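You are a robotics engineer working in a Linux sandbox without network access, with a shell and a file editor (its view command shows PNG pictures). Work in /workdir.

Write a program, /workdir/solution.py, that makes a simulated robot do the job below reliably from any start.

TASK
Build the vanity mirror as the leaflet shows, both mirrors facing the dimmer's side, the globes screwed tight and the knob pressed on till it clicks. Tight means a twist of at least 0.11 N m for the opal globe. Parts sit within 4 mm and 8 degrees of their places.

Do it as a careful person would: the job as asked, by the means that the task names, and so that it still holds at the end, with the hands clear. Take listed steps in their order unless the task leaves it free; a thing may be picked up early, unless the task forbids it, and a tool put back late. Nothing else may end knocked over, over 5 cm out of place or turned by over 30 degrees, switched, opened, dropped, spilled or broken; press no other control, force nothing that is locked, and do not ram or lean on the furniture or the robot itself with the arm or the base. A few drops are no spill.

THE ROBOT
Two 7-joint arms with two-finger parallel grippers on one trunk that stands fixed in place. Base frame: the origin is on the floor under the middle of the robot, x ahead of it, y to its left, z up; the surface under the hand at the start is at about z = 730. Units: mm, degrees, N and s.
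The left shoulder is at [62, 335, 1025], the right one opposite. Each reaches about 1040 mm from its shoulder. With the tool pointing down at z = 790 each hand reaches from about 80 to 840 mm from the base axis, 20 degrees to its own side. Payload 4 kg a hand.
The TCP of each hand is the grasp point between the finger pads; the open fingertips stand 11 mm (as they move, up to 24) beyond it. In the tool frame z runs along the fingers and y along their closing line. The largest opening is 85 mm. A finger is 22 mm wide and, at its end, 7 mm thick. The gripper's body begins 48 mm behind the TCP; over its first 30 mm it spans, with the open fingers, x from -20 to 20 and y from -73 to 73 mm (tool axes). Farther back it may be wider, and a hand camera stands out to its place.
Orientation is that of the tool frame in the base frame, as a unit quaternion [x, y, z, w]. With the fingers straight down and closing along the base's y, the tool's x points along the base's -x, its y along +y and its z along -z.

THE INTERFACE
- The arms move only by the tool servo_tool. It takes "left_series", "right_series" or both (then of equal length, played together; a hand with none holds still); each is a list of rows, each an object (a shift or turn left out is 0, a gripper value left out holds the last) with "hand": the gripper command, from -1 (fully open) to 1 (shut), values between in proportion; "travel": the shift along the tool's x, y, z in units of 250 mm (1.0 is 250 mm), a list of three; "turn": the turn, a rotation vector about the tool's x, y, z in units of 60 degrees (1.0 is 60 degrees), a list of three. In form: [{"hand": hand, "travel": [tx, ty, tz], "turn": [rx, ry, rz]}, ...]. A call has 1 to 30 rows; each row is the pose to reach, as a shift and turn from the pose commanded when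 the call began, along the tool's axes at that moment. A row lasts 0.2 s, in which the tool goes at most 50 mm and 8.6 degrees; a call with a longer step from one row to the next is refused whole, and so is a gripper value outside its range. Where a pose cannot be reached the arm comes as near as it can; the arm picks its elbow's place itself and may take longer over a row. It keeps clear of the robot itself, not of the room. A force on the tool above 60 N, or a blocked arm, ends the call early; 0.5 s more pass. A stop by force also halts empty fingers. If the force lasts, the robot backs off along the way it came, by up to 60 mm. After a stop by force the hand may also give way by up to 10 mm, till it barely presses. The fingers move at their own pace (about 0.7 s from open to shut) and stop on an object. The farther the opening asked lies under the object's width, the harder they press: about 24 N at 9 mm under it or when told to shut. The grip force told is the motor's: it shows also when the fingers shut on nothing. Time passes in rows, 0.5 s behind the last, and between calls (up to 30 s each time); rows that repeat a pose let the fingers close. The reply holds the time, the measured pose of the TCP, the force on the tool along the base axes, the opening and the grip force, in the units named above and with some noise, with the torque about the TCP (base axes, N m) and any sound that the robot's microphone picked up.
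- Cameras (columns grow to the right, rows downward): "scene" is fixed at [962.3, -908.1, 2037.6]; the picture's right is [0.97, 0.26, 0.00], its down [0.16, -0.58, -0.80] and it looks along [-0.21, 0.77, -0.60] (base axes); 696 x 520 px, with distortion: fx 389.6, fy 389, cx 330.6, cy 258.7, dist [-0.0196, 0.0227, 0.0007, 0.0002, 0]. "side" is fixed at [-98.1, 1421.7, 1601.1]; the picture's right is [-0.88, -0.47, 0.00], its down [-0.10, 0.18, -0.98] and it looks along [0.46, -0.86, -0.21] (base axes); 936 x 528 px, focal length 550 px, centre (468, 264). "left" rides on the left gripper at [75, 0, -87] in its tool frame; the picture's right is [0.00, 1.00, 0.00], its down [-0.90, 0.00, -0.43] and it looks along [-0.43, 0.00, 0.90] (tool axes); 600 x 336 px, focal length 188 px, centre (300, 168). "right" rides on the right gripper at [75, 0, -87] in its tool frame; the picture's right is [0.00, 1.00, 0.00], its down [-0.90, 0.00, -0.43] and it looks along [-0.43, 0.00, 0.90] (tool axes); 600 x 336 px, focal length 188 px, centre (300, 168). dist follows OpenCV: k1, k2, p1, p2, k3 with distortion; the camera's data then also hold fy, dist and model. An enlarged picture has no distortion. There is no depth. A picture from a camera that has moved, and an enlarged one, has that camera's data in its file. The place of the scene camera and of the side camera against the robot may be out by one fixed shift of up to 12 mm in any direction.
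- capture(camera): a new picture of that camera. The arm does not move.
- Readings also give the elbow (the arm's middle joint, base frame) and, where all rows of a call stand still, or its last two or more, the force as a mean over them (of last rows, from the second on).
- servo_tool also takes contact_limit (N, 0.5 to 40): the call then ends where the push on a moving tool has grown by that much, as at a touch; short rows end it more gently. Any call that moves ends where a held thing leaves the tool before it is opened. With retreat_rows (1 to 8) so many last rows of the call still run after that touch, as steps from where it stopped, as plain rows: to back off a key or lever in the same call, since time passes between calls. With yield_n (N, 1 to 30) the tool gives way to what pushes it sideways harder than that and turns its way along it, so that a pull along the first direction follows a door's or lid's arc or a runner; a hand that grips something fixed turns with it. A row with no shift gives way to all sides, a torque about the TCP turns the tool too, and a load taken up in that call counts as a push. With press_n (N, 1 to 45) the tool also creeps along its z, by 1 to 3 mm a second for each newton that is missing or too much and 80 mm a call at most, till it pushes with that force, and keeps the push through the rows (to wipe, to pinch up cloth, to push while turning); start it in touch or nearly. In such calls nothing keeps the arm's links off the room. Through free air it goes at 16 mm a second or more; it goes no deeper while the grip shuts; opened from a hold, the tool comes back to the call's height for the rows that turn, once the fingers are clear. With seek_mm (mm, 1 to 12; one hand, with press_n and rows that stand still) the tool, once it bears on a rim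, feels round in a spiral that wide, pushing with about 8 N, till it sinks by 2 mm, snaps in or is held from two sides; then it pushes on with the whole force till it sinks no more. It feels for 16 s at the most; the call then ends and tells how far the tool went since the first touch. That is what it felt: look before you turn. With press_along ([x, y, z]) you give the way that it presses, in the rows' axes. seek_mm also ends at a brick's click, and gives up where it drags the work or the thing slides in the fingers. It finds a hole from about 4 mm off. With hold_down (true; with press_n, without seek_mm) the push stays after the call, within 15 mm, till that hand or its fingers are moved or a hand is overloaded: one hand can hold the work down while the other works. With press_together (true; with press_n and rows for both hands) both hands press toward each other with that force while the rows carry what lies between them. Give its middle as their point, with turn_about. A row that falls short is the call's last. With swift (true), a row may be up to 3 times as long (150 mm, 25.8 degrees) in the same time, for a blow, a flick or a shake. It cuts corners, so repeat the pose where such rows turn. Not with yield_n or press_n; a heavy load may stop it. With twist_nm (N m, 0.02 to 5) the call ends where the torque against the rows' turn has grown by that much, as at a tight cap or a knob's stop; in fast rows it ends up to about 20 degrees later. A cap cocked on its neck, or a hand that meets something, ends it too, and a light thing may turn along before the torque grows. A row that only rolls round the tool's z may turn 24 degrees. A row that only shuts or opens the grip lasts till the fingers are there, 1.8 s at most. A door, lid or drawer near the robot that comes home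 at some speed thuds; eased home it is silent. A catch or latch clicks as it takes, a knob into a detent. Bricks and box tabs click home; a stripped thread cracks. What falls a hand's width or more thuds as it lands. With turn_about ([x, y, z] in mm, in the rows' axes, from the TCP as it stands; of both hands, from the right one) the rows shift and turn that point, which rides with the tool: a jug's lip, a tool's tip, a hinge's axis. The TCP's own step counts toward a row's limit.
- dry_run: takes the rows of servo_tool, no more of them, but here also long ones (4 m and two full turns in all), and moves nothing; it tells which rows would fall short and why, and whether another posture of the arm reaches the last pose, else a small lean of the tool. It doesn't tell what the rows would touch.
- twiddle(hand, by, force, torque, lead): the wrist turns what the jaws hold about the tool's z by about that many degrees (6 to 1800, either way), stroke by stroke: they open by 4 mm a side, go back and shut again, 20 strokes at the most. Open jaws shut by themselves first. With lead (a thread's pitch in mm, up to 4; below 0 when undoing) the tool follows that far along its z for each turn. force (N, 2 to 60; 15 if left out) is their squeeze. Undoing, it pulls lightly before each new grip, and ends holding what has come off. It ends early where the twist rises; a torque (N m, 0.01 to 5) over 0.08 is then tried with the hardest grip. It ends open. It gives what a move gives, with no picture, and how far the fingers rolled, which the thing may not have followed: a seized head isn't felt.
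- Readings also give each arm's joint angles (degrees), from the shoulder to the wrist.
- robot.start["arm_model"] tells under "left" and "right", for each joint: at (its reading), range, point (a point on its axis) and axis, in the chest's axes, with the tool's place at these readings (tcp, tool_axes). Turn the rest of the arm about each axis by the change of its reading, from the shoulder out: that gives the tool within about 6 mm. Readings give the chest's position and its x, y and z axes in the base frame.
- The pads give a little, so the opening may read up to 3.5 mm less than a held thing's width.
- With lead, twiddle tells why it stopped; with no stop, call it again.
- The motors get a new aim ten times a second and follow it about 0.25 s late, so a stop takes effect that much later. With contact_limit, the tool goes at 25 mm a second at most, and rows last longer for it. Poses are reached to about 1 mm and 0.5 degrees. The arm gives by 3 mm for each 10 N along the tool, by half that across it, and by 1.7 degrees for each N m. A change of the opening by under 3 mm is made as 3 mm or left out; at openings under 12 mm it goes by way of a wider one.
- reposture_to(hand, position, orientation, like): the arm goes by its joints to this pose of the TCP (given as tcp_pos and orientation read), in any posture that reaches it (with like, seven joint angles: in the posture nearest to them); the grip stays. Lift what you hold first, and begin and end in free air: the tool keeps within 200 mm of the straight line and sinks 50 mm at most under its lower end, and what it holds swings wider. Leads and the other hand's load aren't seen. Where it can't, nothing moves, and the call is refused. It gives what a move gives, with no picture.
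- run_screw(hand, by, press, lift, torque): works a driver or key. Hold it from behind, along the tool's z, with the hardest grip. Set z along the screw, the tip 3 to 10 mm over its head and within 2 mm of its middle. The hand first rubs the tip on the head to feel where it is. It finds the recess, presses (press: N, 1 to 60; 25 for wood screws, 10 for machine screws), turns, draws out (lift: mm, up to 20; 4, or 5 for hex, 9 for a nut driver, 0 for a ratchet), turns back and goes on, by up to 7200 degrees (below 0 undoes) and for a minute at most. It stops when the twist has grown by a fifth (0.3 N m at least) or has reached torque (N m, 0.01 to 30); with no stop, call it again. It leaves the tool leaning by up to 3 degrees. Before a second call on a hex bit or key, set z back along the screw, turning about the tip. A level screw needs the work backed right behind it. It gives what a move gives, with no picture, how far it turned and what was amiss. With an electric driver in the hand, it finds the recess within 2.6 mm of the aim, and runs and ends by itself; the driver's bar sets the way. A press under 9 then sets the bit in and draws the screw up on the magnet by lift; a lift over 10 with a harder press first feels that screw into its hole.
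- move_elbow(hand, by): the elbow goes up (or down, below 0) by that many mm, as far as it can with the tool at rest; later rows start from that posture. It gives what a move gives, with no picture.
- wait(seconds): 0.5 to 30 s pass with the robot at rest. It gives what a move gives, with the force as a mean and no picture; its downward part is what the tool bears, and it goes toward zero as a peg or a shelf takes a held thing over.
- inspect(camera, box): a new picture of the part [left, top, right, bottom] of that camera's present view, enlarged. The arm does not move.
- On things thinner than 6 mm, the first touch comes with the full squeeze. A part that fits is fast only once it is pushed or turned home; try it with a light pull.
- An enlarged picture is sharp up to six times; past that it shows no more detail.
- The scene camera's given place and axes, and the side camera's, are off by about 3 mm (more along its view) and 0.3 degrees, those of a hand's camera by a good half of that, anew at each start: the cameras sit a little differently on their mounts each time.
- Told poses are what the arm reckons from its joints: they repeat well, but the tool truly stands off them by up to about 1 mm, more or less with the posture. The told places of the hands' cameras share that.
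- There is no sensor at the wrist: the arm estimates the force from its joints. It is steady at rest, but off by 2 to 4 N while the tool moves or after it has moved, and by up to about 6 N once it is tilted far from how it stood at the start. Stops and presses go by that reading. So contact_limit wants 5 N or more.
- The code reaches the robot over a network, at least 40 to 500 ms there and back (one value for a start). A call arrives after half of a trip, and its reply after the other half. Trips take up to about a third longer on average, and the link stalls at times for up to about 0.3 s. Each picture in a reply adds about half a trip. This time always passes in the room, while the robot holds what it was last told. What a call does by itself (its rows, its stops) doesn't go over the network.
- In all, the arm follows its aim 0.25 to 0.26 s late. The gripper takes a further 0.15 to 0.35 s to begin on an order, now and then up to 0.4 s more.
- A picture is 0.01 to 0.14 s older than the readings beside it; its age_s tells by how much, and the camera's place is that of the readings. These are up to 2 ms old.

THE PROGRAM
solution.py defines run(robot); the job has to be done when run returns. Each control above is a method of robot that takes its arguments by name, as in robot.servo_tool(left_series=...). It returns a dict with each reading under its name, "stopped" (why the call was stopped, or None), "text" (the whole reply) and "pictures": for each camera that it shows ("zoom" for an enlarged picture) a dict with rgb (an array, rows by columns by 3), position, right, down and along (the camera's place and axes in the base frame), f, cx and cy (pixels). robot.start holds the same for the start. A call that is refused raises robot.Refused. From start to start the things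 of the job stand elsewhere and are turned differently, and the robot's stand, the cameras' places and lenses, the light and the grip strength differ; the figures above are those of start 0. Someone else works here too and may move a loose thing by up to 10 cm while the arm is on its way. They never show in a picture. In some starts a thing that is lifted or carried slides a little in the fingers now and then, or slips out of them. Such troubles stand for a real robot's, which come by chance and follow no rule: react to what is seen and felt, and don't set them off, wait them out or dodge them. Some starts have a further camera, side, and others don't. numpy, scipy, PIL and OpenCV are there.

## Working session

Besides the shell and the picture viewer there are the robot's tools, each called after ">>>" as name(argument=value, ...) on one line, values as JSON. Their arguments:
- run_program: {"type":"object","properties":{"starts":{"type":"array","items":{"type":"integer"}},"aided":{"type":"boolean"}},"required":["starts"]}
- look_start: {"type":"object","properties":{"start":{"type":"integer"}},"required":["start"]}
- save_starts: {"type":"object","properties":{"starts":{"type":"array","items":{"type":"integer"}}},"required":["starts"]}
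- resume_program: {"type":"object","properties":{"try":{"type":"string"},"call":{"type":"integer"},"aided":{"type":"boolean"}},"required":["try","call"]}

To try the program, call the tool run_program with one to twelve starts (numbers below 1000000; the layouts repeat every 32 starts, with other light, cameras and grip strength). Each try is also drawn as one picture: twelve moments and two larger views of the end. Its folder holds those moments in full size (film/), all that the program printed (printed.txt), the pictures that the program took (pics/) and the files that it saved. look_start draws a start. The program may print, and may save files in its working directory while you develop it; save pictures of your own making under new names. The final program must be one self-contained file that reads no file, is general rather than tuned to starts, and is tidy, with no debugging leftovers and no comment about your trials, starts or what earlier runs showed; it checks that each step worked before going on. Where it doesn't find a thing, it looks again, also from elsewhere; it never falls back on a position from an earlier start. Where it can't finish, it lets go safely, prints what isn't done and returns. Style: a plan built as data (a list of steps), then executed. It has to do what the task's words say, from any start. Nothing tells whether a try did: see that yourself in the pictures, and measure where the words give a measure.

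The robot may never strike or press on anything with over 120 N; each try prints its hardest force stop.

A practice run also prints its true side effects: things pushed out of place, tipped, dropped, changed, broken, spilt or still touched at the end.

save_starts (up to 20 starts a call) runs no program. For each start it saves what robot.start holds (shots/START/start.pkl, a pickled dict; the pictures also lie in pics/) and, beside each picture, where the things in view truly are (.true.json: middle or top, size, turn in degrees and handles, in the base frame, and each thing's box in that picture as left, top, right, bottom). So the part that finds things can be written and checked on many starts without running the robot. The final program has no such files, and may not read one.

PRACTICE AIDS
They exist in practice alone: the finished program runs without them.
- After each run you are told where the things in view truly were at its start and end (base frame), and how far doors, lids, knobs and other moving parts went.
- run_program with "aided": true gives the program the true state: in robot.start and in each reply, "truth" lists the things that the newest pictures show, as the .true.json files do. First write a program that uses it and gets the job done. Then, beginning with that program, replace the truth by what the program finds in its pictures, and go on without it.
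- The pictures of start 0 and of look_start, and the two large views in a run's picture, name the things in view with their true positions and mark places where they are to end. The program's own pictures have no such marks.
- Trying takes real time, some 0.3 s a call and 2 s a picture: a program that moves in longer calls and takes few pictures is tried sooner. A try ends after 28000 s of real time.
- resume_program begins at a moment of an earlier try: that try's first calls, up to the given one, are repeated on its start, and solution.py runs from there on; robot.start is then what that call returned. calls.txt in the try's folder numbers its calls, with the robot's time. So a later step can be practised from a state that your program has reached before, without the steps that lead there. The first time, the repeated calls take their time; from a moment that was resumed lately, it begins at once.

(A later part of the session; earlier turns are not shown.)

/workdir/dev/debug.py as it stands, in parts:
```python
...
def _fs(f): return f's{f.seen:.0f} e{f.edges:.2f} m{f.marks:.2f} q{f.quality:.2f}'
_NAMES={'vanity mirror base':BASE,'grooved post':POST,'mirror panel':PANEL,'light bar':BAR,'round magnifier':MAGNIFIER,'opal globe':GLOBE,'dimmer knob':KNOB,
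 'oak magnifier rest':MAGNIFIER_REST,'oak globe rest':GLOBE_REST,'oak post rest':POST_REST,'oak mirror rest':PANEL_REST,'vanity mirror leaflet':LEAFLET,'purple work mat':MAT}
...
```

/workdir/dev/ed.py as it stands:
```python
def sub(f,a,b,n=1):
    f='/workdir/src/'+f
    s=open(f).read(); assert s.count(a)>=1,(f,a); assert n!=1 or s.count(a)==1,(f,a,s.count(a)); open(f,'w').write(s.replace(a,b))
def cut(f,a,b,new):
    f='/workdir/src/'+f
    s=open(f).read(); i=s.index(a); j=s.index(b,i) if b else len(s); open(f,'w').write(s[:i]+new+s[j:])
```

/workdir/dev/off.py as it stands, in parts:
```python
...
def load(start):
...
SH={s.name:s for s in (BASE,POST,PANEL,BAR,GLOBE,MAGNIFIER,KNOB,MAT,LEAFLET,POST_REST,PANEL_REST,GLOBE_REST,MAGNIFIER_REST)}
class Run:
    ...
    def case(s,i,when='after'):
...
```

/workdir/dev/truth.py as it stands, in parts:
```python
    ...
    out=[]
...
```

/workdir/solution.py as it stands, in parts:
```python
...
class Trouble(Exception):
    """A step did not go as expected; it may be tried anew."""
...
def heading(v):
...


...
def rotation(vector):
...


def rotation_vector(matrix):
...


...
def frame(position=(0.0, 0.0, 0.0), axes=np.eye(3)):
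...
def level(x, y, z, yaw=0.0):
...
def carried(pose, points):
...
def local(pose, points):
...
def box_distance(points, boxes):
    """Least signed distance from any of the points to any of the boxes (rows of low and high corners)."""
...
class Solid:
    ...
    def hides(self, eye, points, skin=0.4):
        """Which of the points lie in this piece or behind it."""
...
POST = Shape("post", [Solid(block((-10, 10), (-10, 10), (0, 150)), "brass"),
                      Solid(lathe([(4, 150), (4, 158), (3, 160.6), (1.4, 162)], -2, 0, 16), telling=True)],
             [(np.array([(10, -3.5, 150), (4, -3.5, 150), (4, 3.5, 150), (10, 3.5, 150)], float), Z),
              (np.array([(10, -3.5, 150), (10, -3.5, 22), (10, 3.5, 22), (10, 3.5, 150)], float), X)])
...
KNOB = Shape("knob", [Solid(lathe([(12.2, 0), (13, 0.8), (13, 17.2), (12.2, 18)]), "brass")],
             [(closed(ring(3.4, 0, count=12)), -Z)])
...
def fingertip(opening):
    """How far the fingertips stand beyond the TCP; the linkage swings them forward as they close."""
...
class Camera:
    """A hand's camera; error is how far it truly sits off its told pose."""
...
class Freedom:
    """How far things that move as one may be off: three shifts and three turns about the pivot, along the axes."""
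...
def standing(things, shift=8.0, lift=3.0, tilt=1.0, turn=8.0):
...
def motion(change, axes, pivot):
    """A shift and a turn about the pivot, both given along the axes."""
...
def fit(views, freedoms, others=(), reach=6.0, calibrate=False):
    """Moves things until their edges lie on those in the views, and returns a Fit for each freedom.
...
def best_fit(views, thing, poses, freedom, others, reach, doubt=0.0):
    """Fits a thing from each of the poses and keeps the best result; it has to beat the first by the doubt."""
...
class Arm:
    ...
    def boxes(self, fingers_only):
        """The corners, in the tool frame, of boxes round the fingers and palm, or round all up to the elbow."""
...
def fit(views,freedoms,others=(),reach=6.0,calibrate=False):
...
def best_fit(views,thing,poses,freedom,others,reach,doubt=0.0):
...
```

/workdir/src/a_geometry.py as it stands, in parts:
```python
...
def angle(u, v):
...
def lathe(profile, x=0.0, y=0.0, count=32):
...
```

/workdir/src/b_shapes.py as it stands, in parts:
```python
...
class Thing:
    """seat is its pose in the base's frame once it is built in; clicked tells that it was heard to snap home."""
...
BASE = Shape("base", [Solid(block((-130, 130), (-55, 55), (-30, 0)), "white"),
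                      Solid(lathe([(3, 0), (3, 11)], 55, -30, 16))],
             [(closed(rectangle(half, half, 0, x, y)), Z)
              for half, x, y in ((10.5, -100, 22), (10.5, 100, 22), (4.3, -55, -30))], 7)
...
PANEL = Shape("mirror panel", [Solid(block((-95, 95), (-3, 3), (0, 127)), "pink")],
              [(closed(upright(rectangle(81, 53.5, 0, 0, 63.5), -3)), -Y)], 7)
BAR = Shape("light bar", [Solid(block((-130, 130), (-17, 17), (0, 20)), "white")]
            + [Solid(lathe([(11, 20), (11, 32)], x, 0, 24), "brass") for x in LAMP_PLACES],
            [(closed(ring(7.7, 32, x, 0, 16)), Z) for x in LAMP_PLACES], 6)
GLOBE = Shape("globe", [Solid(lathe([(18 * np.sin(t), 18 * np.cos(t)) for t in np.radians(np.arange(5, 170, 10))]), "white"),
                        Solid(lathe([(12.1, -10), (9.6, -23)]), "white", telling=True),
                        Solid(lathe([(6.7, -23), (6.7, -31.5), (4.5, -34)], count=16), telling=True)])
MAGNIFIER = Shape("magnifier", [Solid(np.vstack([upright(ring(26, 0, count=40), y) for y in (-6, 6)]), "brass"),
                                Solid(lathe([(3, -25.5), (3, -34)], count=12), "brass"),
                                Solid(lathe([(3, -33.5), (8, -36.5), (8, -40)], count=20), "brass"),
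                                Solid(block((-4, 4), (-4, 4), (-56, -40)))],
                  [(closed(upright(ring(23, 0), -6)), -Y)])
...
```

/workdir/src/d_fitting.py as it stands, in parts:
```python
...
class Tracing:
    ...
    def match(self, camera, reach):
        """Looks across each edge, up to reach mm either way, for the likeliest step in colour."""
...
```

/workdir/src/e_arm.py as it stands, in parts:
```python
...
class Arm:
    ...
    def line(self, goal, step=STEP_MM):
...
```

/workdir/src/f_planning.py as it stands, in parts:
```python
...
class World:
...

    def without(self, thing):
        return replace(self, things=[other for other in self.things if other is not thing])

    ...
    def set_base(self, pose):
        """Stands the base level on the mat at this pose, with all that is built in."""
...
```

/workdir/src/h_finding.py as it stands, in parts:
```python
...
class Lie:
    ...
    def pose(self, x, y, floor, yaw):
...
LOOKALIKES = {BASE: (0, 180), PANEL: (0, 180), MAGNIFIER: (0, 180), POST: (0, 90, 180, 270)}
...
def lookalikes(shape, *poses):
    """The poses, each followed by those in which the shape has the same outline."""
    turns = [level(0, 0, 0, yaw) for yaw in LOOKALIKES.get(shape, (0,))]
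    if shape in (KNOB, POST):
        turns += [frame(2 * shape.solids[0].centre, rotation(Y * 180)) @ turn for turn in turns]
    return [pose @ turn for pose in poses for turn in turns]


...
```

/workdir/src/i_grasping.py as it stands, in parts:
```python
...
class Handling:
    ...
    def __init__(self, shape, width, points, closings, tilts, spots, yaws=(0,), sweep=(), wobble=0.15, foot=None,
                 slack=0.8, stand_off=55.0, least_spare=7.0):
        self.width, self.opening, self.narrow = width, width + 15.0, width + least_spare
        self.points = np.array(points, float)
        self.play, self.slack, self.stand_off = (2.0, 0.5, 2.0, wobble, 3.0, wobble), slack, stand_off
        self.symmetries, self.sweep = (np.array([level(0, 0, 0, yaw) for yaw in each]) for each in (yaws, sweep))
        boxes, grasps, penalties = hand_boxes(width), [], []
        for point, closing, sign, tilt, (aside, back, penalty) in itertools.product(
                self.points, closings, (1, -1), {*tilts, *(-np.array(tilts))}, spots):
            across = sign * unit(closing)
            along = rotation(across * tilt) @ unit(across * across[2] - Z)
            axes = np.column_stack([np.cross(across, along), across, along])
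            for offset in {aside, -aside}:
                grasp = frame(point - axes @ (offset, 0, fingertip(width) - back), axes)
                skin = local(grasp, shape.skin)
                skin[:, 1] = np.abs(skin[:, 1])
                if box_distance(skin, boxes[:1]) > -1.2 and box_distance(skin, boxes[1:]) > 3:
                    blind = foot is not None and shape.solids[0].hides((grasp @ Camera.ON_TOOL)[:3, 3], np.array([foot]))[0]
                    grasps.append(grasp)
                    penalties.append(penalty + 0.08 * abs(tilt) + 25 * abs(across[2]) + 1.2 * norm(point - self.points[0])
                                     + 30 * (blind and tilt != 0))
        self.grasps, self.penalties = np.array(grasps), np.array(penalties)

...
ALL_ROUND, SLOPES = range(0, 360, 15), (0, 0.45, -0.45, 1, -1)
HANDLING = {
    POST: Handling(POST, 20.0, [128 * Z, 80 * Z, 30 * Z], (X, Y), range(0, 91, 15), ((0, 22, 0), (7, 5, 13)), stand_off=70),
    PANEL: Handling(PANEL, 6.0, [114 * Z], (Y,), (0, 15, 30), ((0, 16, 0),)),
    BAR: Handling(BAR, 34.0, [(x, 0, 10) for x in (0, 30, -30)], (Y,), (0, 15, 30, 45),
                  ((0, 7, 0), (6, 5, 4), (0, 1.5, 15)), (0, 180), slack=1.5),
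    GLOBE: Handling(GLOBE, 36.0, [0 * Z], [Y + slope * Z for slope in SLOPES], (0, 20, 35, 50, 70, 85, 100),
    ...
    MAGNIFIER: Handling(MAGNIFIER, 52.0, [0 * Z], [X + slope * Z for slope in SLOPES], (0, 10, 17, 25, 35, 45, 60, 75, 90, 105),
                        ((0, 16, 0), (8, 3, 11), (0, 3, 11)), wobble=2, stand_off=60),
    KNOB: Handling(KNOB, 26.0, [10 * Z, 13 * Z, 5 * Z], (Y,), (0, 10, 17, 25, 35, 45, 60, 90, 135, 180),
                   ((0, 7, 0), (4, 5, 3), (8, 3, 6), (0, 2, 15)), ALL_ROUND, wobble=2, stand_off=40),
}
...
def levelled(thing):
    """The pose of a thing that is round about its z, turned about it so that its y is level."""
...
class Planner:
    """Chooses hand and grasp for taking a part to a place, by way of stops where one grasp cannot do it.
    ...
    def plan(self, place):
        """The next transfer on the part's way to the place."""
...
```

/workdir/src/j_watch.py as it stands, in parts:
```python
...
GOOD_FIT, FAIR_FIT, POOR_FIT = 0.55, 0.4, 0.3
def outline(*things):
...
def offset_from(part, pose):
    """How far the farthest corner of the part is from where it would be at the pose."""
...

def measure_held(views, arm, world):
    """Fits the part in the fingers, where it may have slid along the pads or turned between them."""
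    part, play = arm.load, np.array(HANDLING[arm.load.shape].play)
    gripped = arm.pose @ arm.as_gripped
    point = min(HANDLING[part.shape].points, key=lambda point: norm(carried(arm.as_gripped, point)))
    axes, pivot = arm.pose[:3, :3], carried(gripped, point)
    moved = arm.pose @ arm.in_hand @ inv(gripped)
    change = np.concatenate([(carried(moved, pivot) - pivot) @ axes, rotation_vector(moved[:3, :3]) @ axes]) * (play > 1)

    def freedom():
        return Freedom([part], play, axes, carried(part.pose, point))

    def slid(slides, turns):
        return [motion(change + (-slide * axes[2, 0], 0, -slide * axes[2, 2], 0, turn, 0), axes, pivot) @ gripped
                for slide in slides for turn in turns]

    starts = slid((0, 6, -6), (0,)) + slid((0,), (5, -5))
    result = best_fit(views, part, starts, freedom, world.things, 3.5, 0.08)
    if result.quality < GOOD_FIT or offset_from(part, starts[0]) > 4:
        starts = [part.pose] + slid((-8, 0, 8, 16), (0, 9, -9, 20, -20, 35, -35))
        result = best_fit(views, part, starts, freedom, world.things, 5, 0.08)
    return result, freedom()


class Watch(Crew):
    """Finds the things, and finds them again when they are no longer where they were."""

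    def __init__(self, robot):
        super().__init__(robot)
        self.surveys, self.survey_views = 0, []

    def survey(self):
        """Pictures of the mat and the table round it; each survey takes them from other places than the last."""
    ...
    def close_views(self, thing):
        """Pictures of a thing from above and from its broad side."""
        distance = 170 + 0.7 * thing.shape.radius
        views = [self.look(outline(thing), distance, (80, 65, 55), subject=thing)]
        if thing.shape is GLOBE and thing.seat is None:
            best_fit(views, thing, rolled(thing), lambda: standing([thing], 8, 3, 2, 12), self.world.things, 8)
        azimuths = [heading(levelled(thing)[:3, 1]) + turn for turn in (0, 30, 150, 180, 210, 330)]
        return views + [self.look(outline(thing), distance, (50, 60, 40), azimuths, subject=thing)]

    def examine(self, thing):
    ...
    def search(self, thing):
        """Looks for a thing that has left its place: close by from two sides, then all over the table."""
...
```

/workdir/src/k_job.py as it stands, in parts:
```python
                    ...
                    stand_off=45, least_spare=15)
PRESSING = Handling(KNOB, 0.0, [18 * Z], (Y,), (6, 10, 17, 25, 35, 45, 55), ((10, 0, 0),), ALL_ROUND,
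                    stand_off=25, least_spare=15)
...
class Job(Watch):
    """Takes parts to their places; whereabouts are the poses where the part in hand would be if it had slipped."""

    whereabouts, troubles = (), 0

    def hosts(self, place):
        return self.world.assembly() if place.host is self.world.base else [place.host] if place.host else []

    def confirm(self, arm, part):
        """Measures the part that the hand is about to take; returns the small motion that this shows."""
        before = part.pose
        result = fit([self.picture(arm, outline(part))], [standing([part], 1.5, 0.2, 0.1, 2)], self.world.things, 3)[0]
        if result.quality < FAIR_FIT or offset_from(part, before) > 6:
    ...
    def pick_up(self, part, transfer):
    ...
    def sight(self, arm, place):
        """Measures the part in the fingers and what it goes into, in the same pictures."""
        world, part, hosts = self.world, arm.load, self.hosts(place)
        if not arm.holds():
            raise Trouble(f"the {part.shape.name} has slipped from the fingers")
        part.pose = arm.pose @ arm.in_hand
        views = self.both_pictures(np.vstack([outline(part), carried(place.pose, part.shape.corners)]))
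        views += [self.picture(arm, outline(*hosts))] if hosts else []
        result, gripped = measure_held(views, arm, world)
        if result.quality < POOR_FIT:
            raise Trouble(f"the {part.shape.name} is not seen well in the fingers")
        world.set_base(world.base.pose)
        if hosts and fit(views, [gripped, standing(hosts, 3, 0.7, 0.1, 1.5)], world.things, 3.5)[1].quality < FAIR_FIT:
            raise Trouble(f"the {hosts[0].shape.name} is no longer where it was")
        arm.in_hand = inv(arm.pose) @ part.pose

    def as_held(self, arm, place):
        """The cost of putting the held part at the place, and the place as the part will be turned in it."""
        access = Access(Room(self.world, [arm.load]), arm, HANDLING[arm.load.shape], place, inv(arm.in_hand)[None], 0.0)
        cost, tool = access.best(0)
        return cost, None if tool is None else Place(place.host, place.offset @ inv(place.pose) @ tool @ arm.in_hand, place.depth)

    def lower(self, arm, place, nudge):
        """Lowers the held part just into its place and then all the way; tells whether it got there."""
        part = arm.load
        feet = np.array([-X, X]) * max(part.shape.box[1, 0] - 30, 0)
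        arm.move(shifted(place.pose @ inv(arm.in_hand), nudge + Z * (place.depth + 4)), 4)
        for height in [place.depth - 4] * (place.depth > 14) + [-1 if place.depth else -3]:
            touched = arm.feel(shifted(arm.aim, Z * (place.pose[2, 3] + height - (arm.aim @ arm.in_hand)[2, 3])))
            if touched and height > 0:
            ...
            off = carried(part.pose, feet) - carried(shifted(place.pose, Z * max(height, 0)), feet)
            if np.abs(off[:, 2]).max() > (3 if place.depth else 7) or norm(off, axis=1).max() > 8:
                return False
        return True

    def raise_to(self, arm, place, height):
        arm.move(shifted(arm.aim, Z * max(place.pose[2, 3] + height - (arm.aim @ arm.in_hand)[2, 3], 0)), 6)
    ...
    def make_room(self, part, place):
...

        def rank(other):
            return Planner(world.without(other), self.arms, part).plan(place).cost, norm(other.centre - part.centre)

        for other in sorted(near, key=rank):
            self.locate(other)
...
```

View /workdir/pics/m1.png

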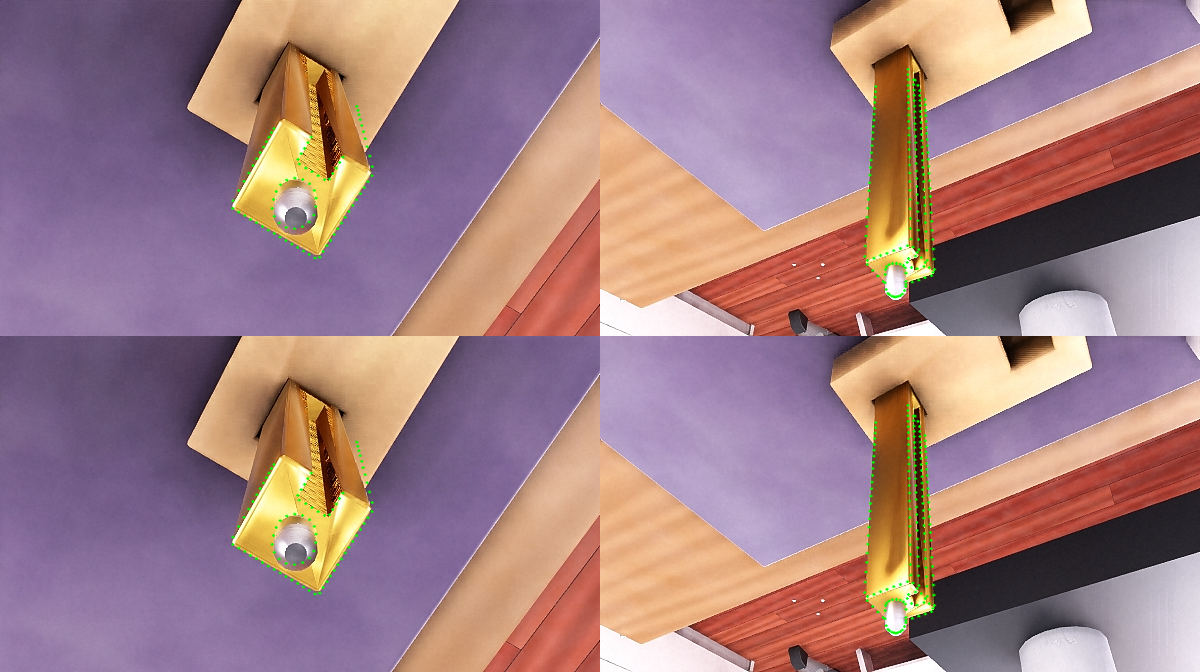

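```bash
cd /workdir; export PYTHONPATH=$PYTHONPATH:/workdir/dev; python - <<'E'
from ed import *
sub('h_finding.py','''    """The poses, each followed by those in which the shape has the same outline."""
    turns = [level(0, 0, 0, yaw) for yaw in LOOKALIKES.get(shape, (0,))]
    if shape in (KNOB, POST):
        turns += [frame(2 * shape.solids[0].centre, rotation(Y * 180)) @ turn for turn in turns]
    return [pose @ turn for pose in poses for turn in turns]
''','''    """The poses, each followed by those in which the shape has the same outline; no post stands on its peg."""
    turns = [level(0, 0, 0, yaw) for yaw in LOOKALIKES.get(shape, (0,))]
    if shape in (KNOB, POST):
        turns += [frame(2 * shape.solids[0].centre, rotation(Y * 180)) @ turn for turn in turns]
    return [pose @ turn for pose in poses for turn in turns if shape is not POST or (pose @ turn)[2, 2] > -0.7]
''')
cut('j_watch.py','def measure_held(','class Watch(Crew)','''def measure_held(views, arm, world, hosts):
    """Fits the part in the fingers together with its hosts; returns the fit of each.

    The part is taken to sit about as it was gripped, until it has clearly slid along the pads or turned between them.
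    """
    part, play, axes = arm.load, np.array(HANDLING[arm.load.shape].play), arm.pose[:3, :3]
    gripped = arm.pose @ arm.as_gripped
    point = min(HANDLING[part.shape].points, key=lambda point: norm(carried(arm.as_gripped, point)))
    pivot = carried(gripped, point)

    def freedom():
        return Freedom([part], play, axes, carried(part.pose, point))

    def slid(slides, turns):
        return [motion(np.array([-slide * axes[2, 0], 0, -slide * axes[2, 2], 0, turn, 0]), axes, pivot) @ gripped
                for slide in slides for turn in turns]

    starts = slid((0, 6, -6), (0,)) + slid((0,), (5, -5))
    if best_fit(views, part, starts, freedom, world.things, 3.5, 0.08).quality < GOOD_FIT or offset_from(part, gripped) > 4:
        starts = [part.pose] + slid((-8, 0, 8, 16), (0, 9, -9, 20, -20, 35, -35))
        if best_fit(views, part, starts, freedom, world.things, 5, 0.08).quality < POOR_FIT:
            raise Trouble(f"the {part.shape.name} is not seen well in the fingers")
    if offset_from(part, gripped) > 3:
        moved = part.pose @ inv(gripped)
        change = np.concatenate([(carried(moved, pivot) - pivot) @ axes, rotation_vector(moved[:3, :3]) @ axes])
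        gripped = motion(change * (play > 1), axes, pivot) @ gripped
    part.pose, arm.as_gripped = gripped, inv(arm.pose) @ gripped
    fits = fit(views, [freedom()] + ([standing(hosts, 3, 0.7, 0.1, 1.5)] if hosts else []), world.things, 3.5)
    arm.in_hand = inv(arm.pose) @ part.pose
    return fits


''')
cut('k_job.py','        result, gripped = measure_held(','    def as_held(','''        world.set_base(world.base.pose)
        if any(result.quality < FAIR_FIT for result in measure_held(views, arm, world, hosts)[1:]):
            raise Trouble(f"the {hosts[0].shape.name} is no longer where it was")

''')
sub('i_grasping.py','''            for offset in {aside, -aside}:
                grasp = frame(point - axes @ (offset, 0, fingertip(width) - back), axes)
                skin = local(grasp, shape.skin)
                skin[:, 1] = np.abs(skin[:, 1])
                if box_distance(skin, boxes[:1]) > -1.2 and box_distance(skin, boxes[1:]) > 3:
                    blind = foot is not None and shape.solids[0].hides((grasp @ Camera.ON_TOOL)[:3, 3], np.array([foot]))[0]
                    grasps.append(grasp)
                    penalties.append(penalty + 0.08 * abs(tilt) + 25 * abs(across[2]) + 1.2 * norm(point - self.points[0])
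                                     + 30 * (blind and tilt != 0))
''','''            grasp = frame(point - axes @ (aside, 0, fingertip(width) - back), axes)
            skin = local(grasp, shape.skin)
            skin[:, 1] = np.abs(skin[:, 1])
            if box_distance(skin, boxes[:1]) > -1.2 and box_distance(skin, boxes[1:]) > 3:
                blind = foot is not None and shape.solids[0].hides((grasp @ Camera.ON_TOOL)[:3, 3], np.array([foot]))[0]
                grasps.append(grasp)
                penalties.append(penalty + 0.08 * abs(tilt) + 25 * abs(across[2]) + 1.2 * norm(point - self.points[0])
                                 + 30 * (blind and tilt != 0))
''')
sub('i_grasping.py','(2.0, 0.5, 2.0, wobble','(1.5, 0.5, 1.5, wobble')
sub('i_grasping.py','''range(0, 91, 15), ((0, 22, 0), (7, 5, 13)), stand_off=70),''','''range(0, 91, 15),
                   ((0, 22, 0), (7, 5, 13), (-7, 5, 13)), stand_off=70),''')
sub('i_grasping.py','((0, 16, 0),)),','((-5, 16, 0),)),')
sub('i_grasping.py','((0, 7, 0), (6, 5, 4), (0, 1.5, 15))','((0, 7, 0), (6, 5, 4), (-6, 5, 4), (0, 1.5, 15))')
sub('i_grasping.py','((0, 16, 0), (8, 3, 11), (0, 3, 11))','((0, 16, 0), (8, 3, 11), (-8, 3, 11), (0, 3, 11))')
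sub('i_grasping.py','''((0, 7, 0), (4, 5, 3), (8, 3, 6), (0, 2, 15)), ALL_ROUND, wobble=2, stand_off=40),''','''((0, 7, 0), (4, 5, 3), (-4, 5, 3), (8, 3, 6), (-8, 3, 6), (0, 2, 15)), ALL_ROUND,
                   wobble=2, stand_off=40),''')
sub('k_job.py','((10, 0, 0),), ALL_ROUND,','((10, 0, 0), (-10, 0, 0)), ALL_ROUND,')
sub('k_job.py','    whereabouts, troubles = (), 0\n','    whereabouts = ()\n')
sub('j_watch.py','self.surveys, self.survey_views = 0, []\n\n    def survey','self.surveys, self.survey_views, self.troubles = 0, [], 0\n\n    def survey')
sub('j_watch.py','''        """Pictures of a thing from above and from its broad side."""
        distance = 170 + 0.7 * thing.shape.radius
        views = [self.look(outline(thing), distance, (80, 65, 55), subject=thing)]
''','''        """Pictures of a thing from above and from its broad side; after troubles, from other sides than before."""
        distance, dice = 170 + 0.7 * thing.shape.radius, np.random.default_rng(self.troubles)

        def look(elevations, azimuths):
            chosen = dice.permutation(azimuths)[:len(azimuths) // (3 if self.troubles > 1 else 1)]
            return self.look(outline(thing), distance, elevations, chosen, thing)

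        views = [look((80, 65, 55), range(0, 360, 30))]
''')
sub('j_watch.py','''        azimuths = [heading(levelled(thing)[:3, 1]) + turn for turn in (0, 30, 150, 180, 210, 330)]
        return views + [self.look(outline(thing), distance, (50, 60, 40), azimuths, subject=thing)]
''','''        return views + [look((50, 60, 40), heading(levelled(thing)[:3, 1]) + np.array([0, 30, 150, 180, 210, 330]))]
''')
sub('f_planning.py','''    def without(self, thing):
        return replace(self, things=[other for other in self.things if other is not thing])''','''    def without(self, *things):
        return replace(self, things=[thing for thing in self.things if thing not in things])''')
sub('k_job.py','''        def rank(other):
            return Planner(world.without(other), self.arms, part).plan(place).cost, norm(other.centre - part.centre)

        for other in sorted(near, key=rank):''','''        def cost_without(*others):
            return Planner(world.without(*others), self.arms, part).plan(place).cost

        if cost_without(*near) == np.inf:
            near = []
        for other in sorted(near, key=lambda other: (cost_without(other), norm(other.centre - part.centre))):''')
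E
dev/build.sh; python -m pyflakes solution.py | head; sed -n '/def sight/,/def as_held/p' src/k_job.py; W=150 dev/ctx.sh 029 67 8 0 | grep -v "best#"; n=$(grep -n '!! check_seat' runs/029_start68/debug.txt | head -1 | cut -d: -f1); sed -n "$((n-30)),$((n+12))p" runs/029_start68/debug.txt | cut -c1-150 | grep -v " base s"
```

```text
2177 solution.py
    def sight(self, arm, place):
        """Measures the part in the fingers and what it goes into, in the same pictures."""
        world, part, hosts = self.world, arm.load, self.hosts(place)
        if not arm.holds():
            raise Trouble(f"the {part.shape.name} has slipped from the fingers")
        part.pose = arm.pose @ arm.in_hand
        views = self.both_pictures(np.vstack([outline(part), carried(place.pose, part.shape.corners)]))
        views += [self.picture(arm, outline(*hosts))] if hosts else []
        world.set_base(world.base.pose)
        if any(result.quality < FAIR_FIT for result in measure_held(views, arm, world, hosts)[1:]):
            raise Trouble(f"the {hosts[0].shape.name} is no longer where it was")

    def as_held(self, arm, place):
1286     fit#873 v192+1 magnifier s417 e0.85 m0.91 q0.68 496.8,-137.8,792.0 y32.7 t0.0 mv 0.9/0.4 T -0.2,1.2,-0.0 y33 t0
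1291     fit#874 v193+1 magnifier s430 e0.83 m0.93 q0.65 496.7,-137.7,792.0 y32.7 t0.0 mv 0.1/0.1 T -0.3,1.3,-0.0 y33 t0
1295 put_down (call 550) right 
1306 sight (call 552) right 
1306     fit#909 v194+3 magnifier s1310 e0.74 m0.89 q0.59 641.5,51.5,842.8 y160.6 t8.8 mv 0.2/0.2 T 0.2,1.6,0.0 y160 t9
1306     fit#909 v194+3 base s3201 e0.75 m0.85 q0.72 575.6,37.9,765.7 y164.5 t0.1 mv 0.6/0.2 T 0.6,0.9,0.2 y164 t0
1306 !! put_down: Trouble the magnifier has slid too far in the fingers
1213     fit#2048 v495+1 globe s157 e0.96 m0.84 q0.87 283.9,-282.3,754.0 y-21.6 t70.5 mv 0.1/0.0 T 0.9,1.5,1.4 y-178 t71
1216 put_down (call 927) right 
1227 sight (call 931) right 
1227     best#2049+5 v496+3 globe s487 e0.36 m0.42 q0.26 346.9,-75.9,996.2 y-90.2 t3.7 mv 0.4/3.8 T 1.5,-8.6,3.2 y-61 t6
1227     best#2054+29 v496+3 globe s548 e0.57 m0.59 q0.43 344.7,-73.5,989.3 y-106.5 t31.8 mv 7.6/31.2 T -1.3,-2.4,-2.5 y-61 t6
1227     fit#2083 v496+3 globe s527 e0.47 m0.60 q0.36 346.1,-76.3,990.5 y-105.6 t31.1 mv 3.4/1.1 T 0.0,-5.3,-1.4 y-61 t6
1234 sight (call 936) right 
1234     best#2084+5 v499+3 globe s489 e0.47 m0.51 q0.35 343.0,-72.2,972.1 y-90.4 t4.5 mv 2.7/4.1 T 0.5,-3.6,4.1 y-48 t28
1234     best#2089+29 v499+3 globe s497 e0.52 m0.48 q0.40 342.7,-69.4,971.2 y-91.6 t7.4 mv 3.0/4.2 T 0.2,-1.4,3.2 y-48 t28
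1234     fit#2118 v499+3 globe s497 e0.57 m0.60 q0.43 342.6,-68.4,970.6 y-90.9 t11.2 mv 1.2/3.8 T 0.2,-0.8,2.7 y-48 t28
1234 lower (call 939) right  
1240   call 941 servo_tool {'contact_limit': 6.0} stop: stopped in row 5 (right hand): the force on the tool changed by as much as  heard: None pos [3
1240 sight (call 941) right 
1240     best#2119+5 v502+3 globe s482 e0.50 m0.57 q0.37 344.3,-72.6,959.9 y-90.8 t6.9 mv 1.0/6.6 T 0.5,-1.5,1.9 y-49 t17
1240     best#2124+29 v502+3 globe s499 e0.81 m0.85 q0.64 343.4,-69.0,958.6 y-92.9 t14.5 mv 3.9/7.8 T -0.0,1.1,0.8 y-49 t17
1240     fit#2153 v502+3 globe s497 e0.82 m0.86 q0.65 343.2,-68.6,958.4 y-93.3 t16.4 mv 0.5/1.9 T -0.1,1.2,0.7 y-49 t17
1240 let_go (call 944) right
1244   call 945 servo_tool {} stop: None heard: thud pos [350.1, -82.9, 976.1] F [0.0, -0.4, -0.3] w 51.2 {}
1247 check_seat (call 946) globe 
1247     best#2154+1 v505+2 globe s333 e0.27 m0.35 q0.17 343.0,-75.1,956.5 y-90.1 t0.4 mv 2.4/0.4 T -36.0,-61.1,7.4 y-52 t0
1247     fit#2155 v505+2 globe s372 e0.25 m0.38 q0.15 343.4,-78.2,959.6 y-90.1 t0.5 mv 4.4/0.2 T -35.6,-64.1,10.5 y-52 t0
1247 close_views (call 948) globe
1252     best#2156+14 v507+1 globe s115 e0.25 m0.50 q0.18 352.6,-65.5,955.2 y0.5 t0.1 mv 11.9/90.5 T -26.4,-51.5,6.2 y-52 t0
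1254     best#2170+1 v505+4 globe s585 e0.24 m0.51 q0.15 346.1,-75.8,955.6 y-90.0 t0.2 mv 2.6/0.2 T -32.9,-61.8,6.6 y-52 t0
1254     fit#2171 v505+4 globe s625 e0.21 m0.49 q0.14 347.0,-77.8,958.9 y-90.0 t0.6 mv 4.0/0.4 T -32.0,-63.8,9.9 y-52 t0
1254 !! check_seat: Trouble the globe is not seen at its place
1254 !! build_in: Trouble the globe is not seen at its place
1254 recover (call 953)
1254 build_in (call 953) globe  
1254 locate_base (call 953)
1254 examine (call 955) globe
1254 close_views (call 955) globe
1258     best#2173+14 v511+1 globe s114 e0.30 m0.50 q0.22 341.4,-87.4,958.7 y-0.7 t0.0 mv 11.0/89.3 T -37.6,-73.4,9.6 y-52 t0
1260     best#2187+1 v511+2 globe s263 e0.29 m0.67 q0.19 342.2,-87.1,962.4 y-1.5 t17.9 mv 3.8/17.9 T -35.6,-71.0,13.7 y-52 t0
1260     best#2188+14 v511+2 globe s266 e0.27 m0.67 q0.18 342.1,-87.3,963.2 y-4.3 t18.3 mv 0.8/2.8 T -35.6,-71.2,14.5 y-52 t0
1260     best#2202+6 v511+2 globe s264 e0.30 m0.71 q0.20 342.1,-87.4,962.0 y-2.3 t19.4 mv 1.2/2.5 T -35.6,-71.0,13.4 y-52 t0
1260     best#2208+1 v511+2 globe s264 e0.28 m0.71 q0.19 341.9,-87.4,961.5 y-3.3 t20.2 mv 0.5/1.2 T -35.8,-70.9,12.9 y-52 t0
python3.13: No module named pyflakes
```

```bash
cd /workdir; python - <<'E'
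import glob,re,collections,numpy as np
Q=collections.defaultdict(list)
for f in glob.glob('runs/02[689]_*/debug.txt'):
    ins=False
    for l in open(f):
        if re.match(r'\d+ sight',l): ins=True; first=True; continue
        if re.match(r'\d+ [a-z!]',l): ins=False
        m=re.search(r'fit#\d+ v\d+\+\d+ (.*?) s\d+ e\S+ m\S+ q(\S+) .* T (\S+) y',l)
        if ins and m:
            e=np.linalg.norm([float(x) for x in m[3].split(',')]); Q[m[1],first].append((float(m[2]),e,f.split('/')[1])); first=False
for k,v in sorted(Q.items()):
    v.sort(); print(k,len(v),'q low',[(a,round(b,1),c[-6:]) for a,b,c in v[:4]],'p5 %.2f'%v[len(v)//20][0],'err p95 %.1f'%np.percentile([x[1] for x in v],95))
E
```

```text
('base', False) 1031 q low [(0.53, np.float64(1.6), 'tart36'), (0.53, np.float64(2.2), 'tart68'), (0.56, np.float64(0.9), 'tart13'), (0.56, np.float64(1.2), 'tart33')] p5 0.65 err p95 2.4
('globe', True) 321 q low [(0.36, np.float64(5.5), 'tart68'), (0.43, np.float64(2.8), 'tart68'), (0.46, np.float64(1.0), 'tart43'), (0.47, np.float64(0.4), 'tart46')] p5 0.52 err p95 4.0
('knob', True) 134 q low [(0.72, np.float64(1.9), 'tart42'), (0.74, np.float64(0.9), 'tart36'), (0.74, np.float64(1.9), 'tart42'), (0.74, np.float64(2.3), 'tart42')] p5 0.76 err p95 2.4
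('light bar', True) 69 q low [(0.56, np.float64(3.4), 'tart12'), (0.56, np.float64(3.6), 'tart12'), (0.58, np.float64(2.5), 'tart12'), (0.59, np.float64(0.8), 'tart67')] p5 0.59 err p95 2.5
('magnifier', True) 103 q low [(0.59, np.float64(1.6), 'tart67'), (0.61, np.float64(1.1), 'tart73'), (0.62, np.float64(1.2), 'tart67'), (0.63, np.float64(0.6), 'tart12')] p5 0.63 err p95 1.9
('magnifier rest', False) 8 q low [(0.7, np.float64(1.4), 'tart40'), (0.7, np.float64(1.6), 'tart67'), (0.73, np.float64(1.6), 'tart67'), (0.75, np.float64(1.3), 'tart40')] p5 0.70 err p95 2.0
('mirror panel', True) 316 q low [(0.69, np.float64(0.8), 'tart12'), (0.71, np.float64(2.2), 'tart12'), (0.72, np.float64(1.1), 'tart33'), (0.72, np.float64(1.9), 'tart12')] p5 0.76 err p95 4.8
('panel rest', False) 88 q low [(0.55, np.float64(4.7), 'tart68'), (0.57, np.float64(4.0), 'tart68'), (0.59, np.float64(4.9), 'tart68'), (0.7, np.float64(1.7), 'tart78')] p5 0.71 err p95 3.0
('post', True) 184 q low [(0.48, np.float64(0.8), 'tart35'), (0.5, np.float64(1.7), 'tart35'), (0.51, np.float64(1.8), 'tart35'), (0.53, np.float64(1.7), 'tart35')] p5 0.57 err p95 2.2
```

```bash
cd /workdir; python - <<'E'
import glob,re,collections,numpy as np
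for f in sorted(glob.glob('runs/02[689]_*/debug.txt')):
    ins=False; out=[]
    for l in open(f):
        if re.match(r'\d+ pick_up.*globe',l): out.append('|')
        if re.match(r'\d+ sight',l): ins=True; continue
        if re.match(r'\d+ [a-z!]',l): ins=False
        m=re.search(r'fit#\d+ v\d+\+\d+ globe s\d+ e\S+ m\S+ q(\S+) \S+ y\S+ t(\S+) .* T (\S+) y\S+ t(\d+)',l)
        if ins and m:
            e=np.linalg.norm([float(x) for x in m[3].split(',')][:2]); out.append(f'{e:.0f}/{m[4]}')
    print(f.split('/')[1],' '.join(out))
E
```

```text
026_start12 | 1/1 1/1 0/0 | 0/1 1/0 1/0 | 1/0 1/1 2/1 | 1/1 0/0 1/0
026_start13 
026_start36 | 3/0 2/0 2/1 | 1/0 1/0 1/0 | 2/2 3/1 2/6 2/6 3/1 1/6 1/6 3/0 1/7 2/7 3/0 1/6 2/6 2/1 2/6 1/6 3/0 2/6 | 2/2 2/1 2/1
026_start40 | 0/1 1/0 1/0 | 1/12 1/1 0/0 | 1/1 1/1 1/0 | 1/3 1/0 1/0
026_start41 | 0/1 0/0 1/0 | 1/1 1/1 0/0 | 1/0 1/1 0/0 | 0/1 1/1 1/0
026_start42 | 2/7 2/1 1/0 | 0/1 1/2 0/0 | | 2/7 2/1 2/1 | 0/1 1/1 1/0
026_start43 | 0/0 1/1 1/0 | 1/0 1/1 1/0 | 2/2 2/2 2/0 | 1/2 1/0 1/0
026_start46 | 2/1 2/1 3/1 | 2/1 2/1 3/1 | 2/1 0/3 1/0 | | 1/0 3/0 3/0
028_start12 | 2/0 1/1 1/0 | 2/0 2/1 1/0 | 0/4 0/2 0/0 | 1/4 0/1 1/0
028_start13 | 2/12 2/3 2/4 1/4 1/0 1/0 | 1/1 1/0 0/0 | 0/2 2/1 1/1 | 2/1 1/2 1/4 1/4 1/3 1/1
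028_start33 | 1/0 1/1 0/0 | 0/6 0/1 0/0 | 1/0 1/1 1/0 | | 1/1 1/0 0/0
028_start34 | 1/6 1/1 1/0 | 0/6 1/0 1/1 | 0/1 1/1 1/0 | 2/3 2/1 2/0
028_start35 | 3/1 2/1 2/0 | 2/1 2/1 2/0 | 1/2 1/1 1/0 | 2/1 2/1 1/1
028_start38 | 3/1 2/1 3/1 | 0/1 1/0 0/0 | 2/1 2/1 2/0 | 1/3 1/1 1/1
028_start39 | 1/8 1/1 1/0 | 2/7 2/1 2/1 | 3/1 2/0 3/0 | 1/1 1/1 1/0
028_start47 | 2/1 1/1 1/0 | 1/1 1/1 1/1 | 1/2 0/1 1/0 | | 1/1 1/1 1/0
029_start64 | 0/1 1/0 1/0 | 2/1 2/0 2/0 | 1/0 1/1 1/1 | 2/0 0/1 1/0
029_start67 | 3/1 2/0 2/0 | 2/9 2/0 2/0 | 0/12 2/0 1/0 | 1/1 2/2 1/0
029_start68 | 3/1 3/1 2/0 | 1/2 2/0 1/0 | 5/6 1/28 1/17 | 2/0 1/0 1/0 | 2/5 2/1 3/1 3/1 2/1 2/0
029_start69 | 1/1 1/0 1/0 | 1/6 1/1 1/0 | 2/0 2/0 1/0 | 2/3 4/2 5/2 5/2 6/4 7/6 6/6 7/8 7/7 5/7 7/8 7/7 7/8 7/7 6/7 3/7 2/1 5/1
029_start72 | 0/1 1/1 1/1 | 1/1 0/1 1/1 | 1/0 1/0 2/0 | 1/3 1/1 1/1
029_start73 | 2/1 1/1 1/0 | 1/5 2/0 2/7 2/7 2/1 2/0 | 1/1 2/1 2/0 | 1/1 0/1 0/1
029_start75 | 0/1 1/1 1/0 | 1/2 1/1 2/0 | 2/0 1/1 4/0 | 0/0 1/0 0/0
029_start78 | 0/1 0/1 0/0 | 1/18 1/15 2/0 | 1/1 0/0 1/0 | 1/4 1/1 2/1
```

```bash
cd /workdir; export PYTHONPATH=$PYTHONPATH:/workdir/dev; python - <<'E'
from ed import *
cut('j_watch.py','    def slid(slides, turns):','    if offset_from(part, gripped) > 3:','''    def slid(pose, slides, turns=(0,)):
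        return [motion(np.array([x, 0, z, 0, turn, 0]), axes, carried(pose, point)) @ pose for x, z in slides for turn in turns]

    def best_of(poses, reach):
        return best_fit(views, part, poses, freedom, world.things, reach, 0.08).quality

    down, turns = -axes[2, ::2], (0, 9, -9, 20, -20, 35, -35)
    quality = best_of(slid(gripped, np.outer((0, 6, -6), down)) + slid(gripped, [(0, 0)], (5, -5)), 3.5)
    if quality < GOOD_FIT or offset_from(part, gripped) > 4:
        best_of([part.pose] + slid(gripped, lathe([(6, 0), (12, 0)], count=8)[:, :2]), 5)
        quality = best_of(slid(part.pose, [(0, 0)], turns) + slid(gripped, np.outer((-8, 0, 8, 16), down), turns), 5)
    if quality < (FAIR_FIT if hosts else POOR_FIT):
        raise Trouble(f"the {part.shape.name} is not seen well in the fingers")
''')
sub('k_job.py','''            if np.abs(off[:, 2]).max() > (3 if place.depth else 7) or norm(off, axis=1).max() > 8:
                return False
''','''            if np.abs(off[:, 2]).max() > (3 if place.depth else 7) or norm(off, axis=1).max() > 8:
                return False
            if place.depth and angle(part.pose[:3, 2], place.pose[:3, 2]) > 9:
                return False
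''')
E
cat > dev/replay_held.py <<'E'
"""replays the sights of logged runs with the present measure_held"""
from off import *
def sights(R):
    out=[]; 
    for i,F in enumerate(R.fits):
        if F['free'][0][0][1]==.5 and F['free'][0][0][4]==3:
            if out and out[-1][0]==F['views']: out[-1][1].append(i)
            else: out.append((F['views'],[i]))
    return out
class A: pass
NAMES={POST:'grooved post',PANEL:'mirror panel',BAR:'light bar',MAGNIFIER:'round magnifier',GLOBE:'opal globe',KNOB:'dimmer knob'}
def replay(pat,shapes):
    R=Run(pat); arm=A(); prev=None; line=[]
    for vs,idx in sights(R):
        V,Fr,O,_=R.case(idx[0],'before'); part=Fr[0].things[0]
        if part.shape not in shapes: continue
        poses=[p for p,_ in V[0].robot]; arm.pose=min(poses,key=lambda p:norm(p[:3,3]-part.centre)); arm.load=part
        key=R.fits[idx[0]]['before'][0][0][2]; n=R.raw[vs[0]]['n']
        between=[F for F in R.fits[prev[1]:idx[0]] if len(F['views'])==1] if prev else 1
        if between: arm.as_gripped=inv(arm.pose)@part.pose; line.append('|'+part.shape.name[:4])
        prev=(key,idx[-1])
        L=R.fits[idx[-1]]; ids=[e[2] for e in L['before'][1]] if len(L['before'])>1 else []
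        hosts=[o for o,e in zip(O,R.fits[idx[0]]['others']) if e[2] in ids]; hosts.sort(key=lambda h:h.shape is not BASE)
        old=Thing(part.shape,L['after'][0][0][1])
        tr=min([t for t in V[0].truth if t['name']==NAMES[part.shape]] or [None],key=lambda t:t and norm(part.centre-t['centre']))
        try: f=measure_held(V,arm,World(O),hosts)
        except Trouble: line.append('TROUBLE'); continue
        if tr is None: continue
        hb=[t for t in V[0].truth if t['name']=='vanity mirror base']; eo=en=0
        if hosts and hosts[0].shape is BASE and hb:
            en=(hosts[0].centre-hb[0]['centre']); eo=carried(L['after'][1][0][1],BASE.centre)-hb[0]['centre']
        e=[norm((t.centre-tr['centre']-b)[:2]) for t,b in((old,eo),(part,en))]; tl=[abs(angle(t.pose[:3,2],Z)-tr['tilt']) for t in(old,part)]
        ALL.append((part.shape.name,*e,*tl)); line.append(f'{e[0]:.0f}>{e[1]:.0f}'+(f'(t{tl[0]:.0f}>{tl[1]:.0f})' if max(tl)>3.5 else ''))
    print(pat,' '.join(line),flush=True)
ALL=[]
shapes=[SH[s] for s in sys.argv[1].split(',')]
for pat in sys.argv[2:]: replay(pat,shapes)
for s in shapes:
    a=np.array([e[1:] for e in ALL if e[0]==s.name]); print(s.name,len(a),'rms old,new pos / tilt',np.round(np.sqrt((a**2).mean(0)),2))
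E
(timeout 560 python dev/replay_held.py globe 029_start69 029_start68 026_start36 028_start13 029_start78 > /tmp/a.txt 2>&1 & timeout 560 python dev/replay_held.py "mirror panel,post,light bar,magnifier,knob" 029_start68 028_start35 029_start67 028_start12 > /tmp/b.txt 2>&1; wait); cat /tmp/a.txt /tmp/b.txt
```

```text
029_start69 |glob 0>0 1>1 0>0 |glob 1>1 0>0 0>1 |glob 1>1 0>0 0>0 |glob 3>2 4>5 5>4 5>5 6>4 7>3(t5>2) 6>3(t5>1) 8>4(t8>0) 7>3(t6>2) 6>3(t7>1) 7>3(t8>1) 7>2(t6>2) 7>3(t7>1) 7>3(t7>1) 6>2(t6>1) 3>3 2>2 6>7(t5>6)
029_start68 |glob 1>1 1>1 1>1 |glob 1>1 1>1 0>0 |glob 7>1(t25>1) 3>1(t17>0) 1>1 |glob 2>2 2>2 1>1 |glob 2>1 2>2 3>2 3>2 3>2 2>2
026_start36 |glob 2>1 1>0 2>0 |glob 0>0 1>1 1>1 |glob 2>2 3>3(t4>5) 1>1 1>1 3>3(t4>3) 1>1 1>1 3>3(t6>5) 0>1 1>1 3>3(t6>5) 0>1 1>1 2>2(t4>3) 0>1 1>2 3>3(t6>6) 1>2 |glob 2>2 2>1 3>2
```

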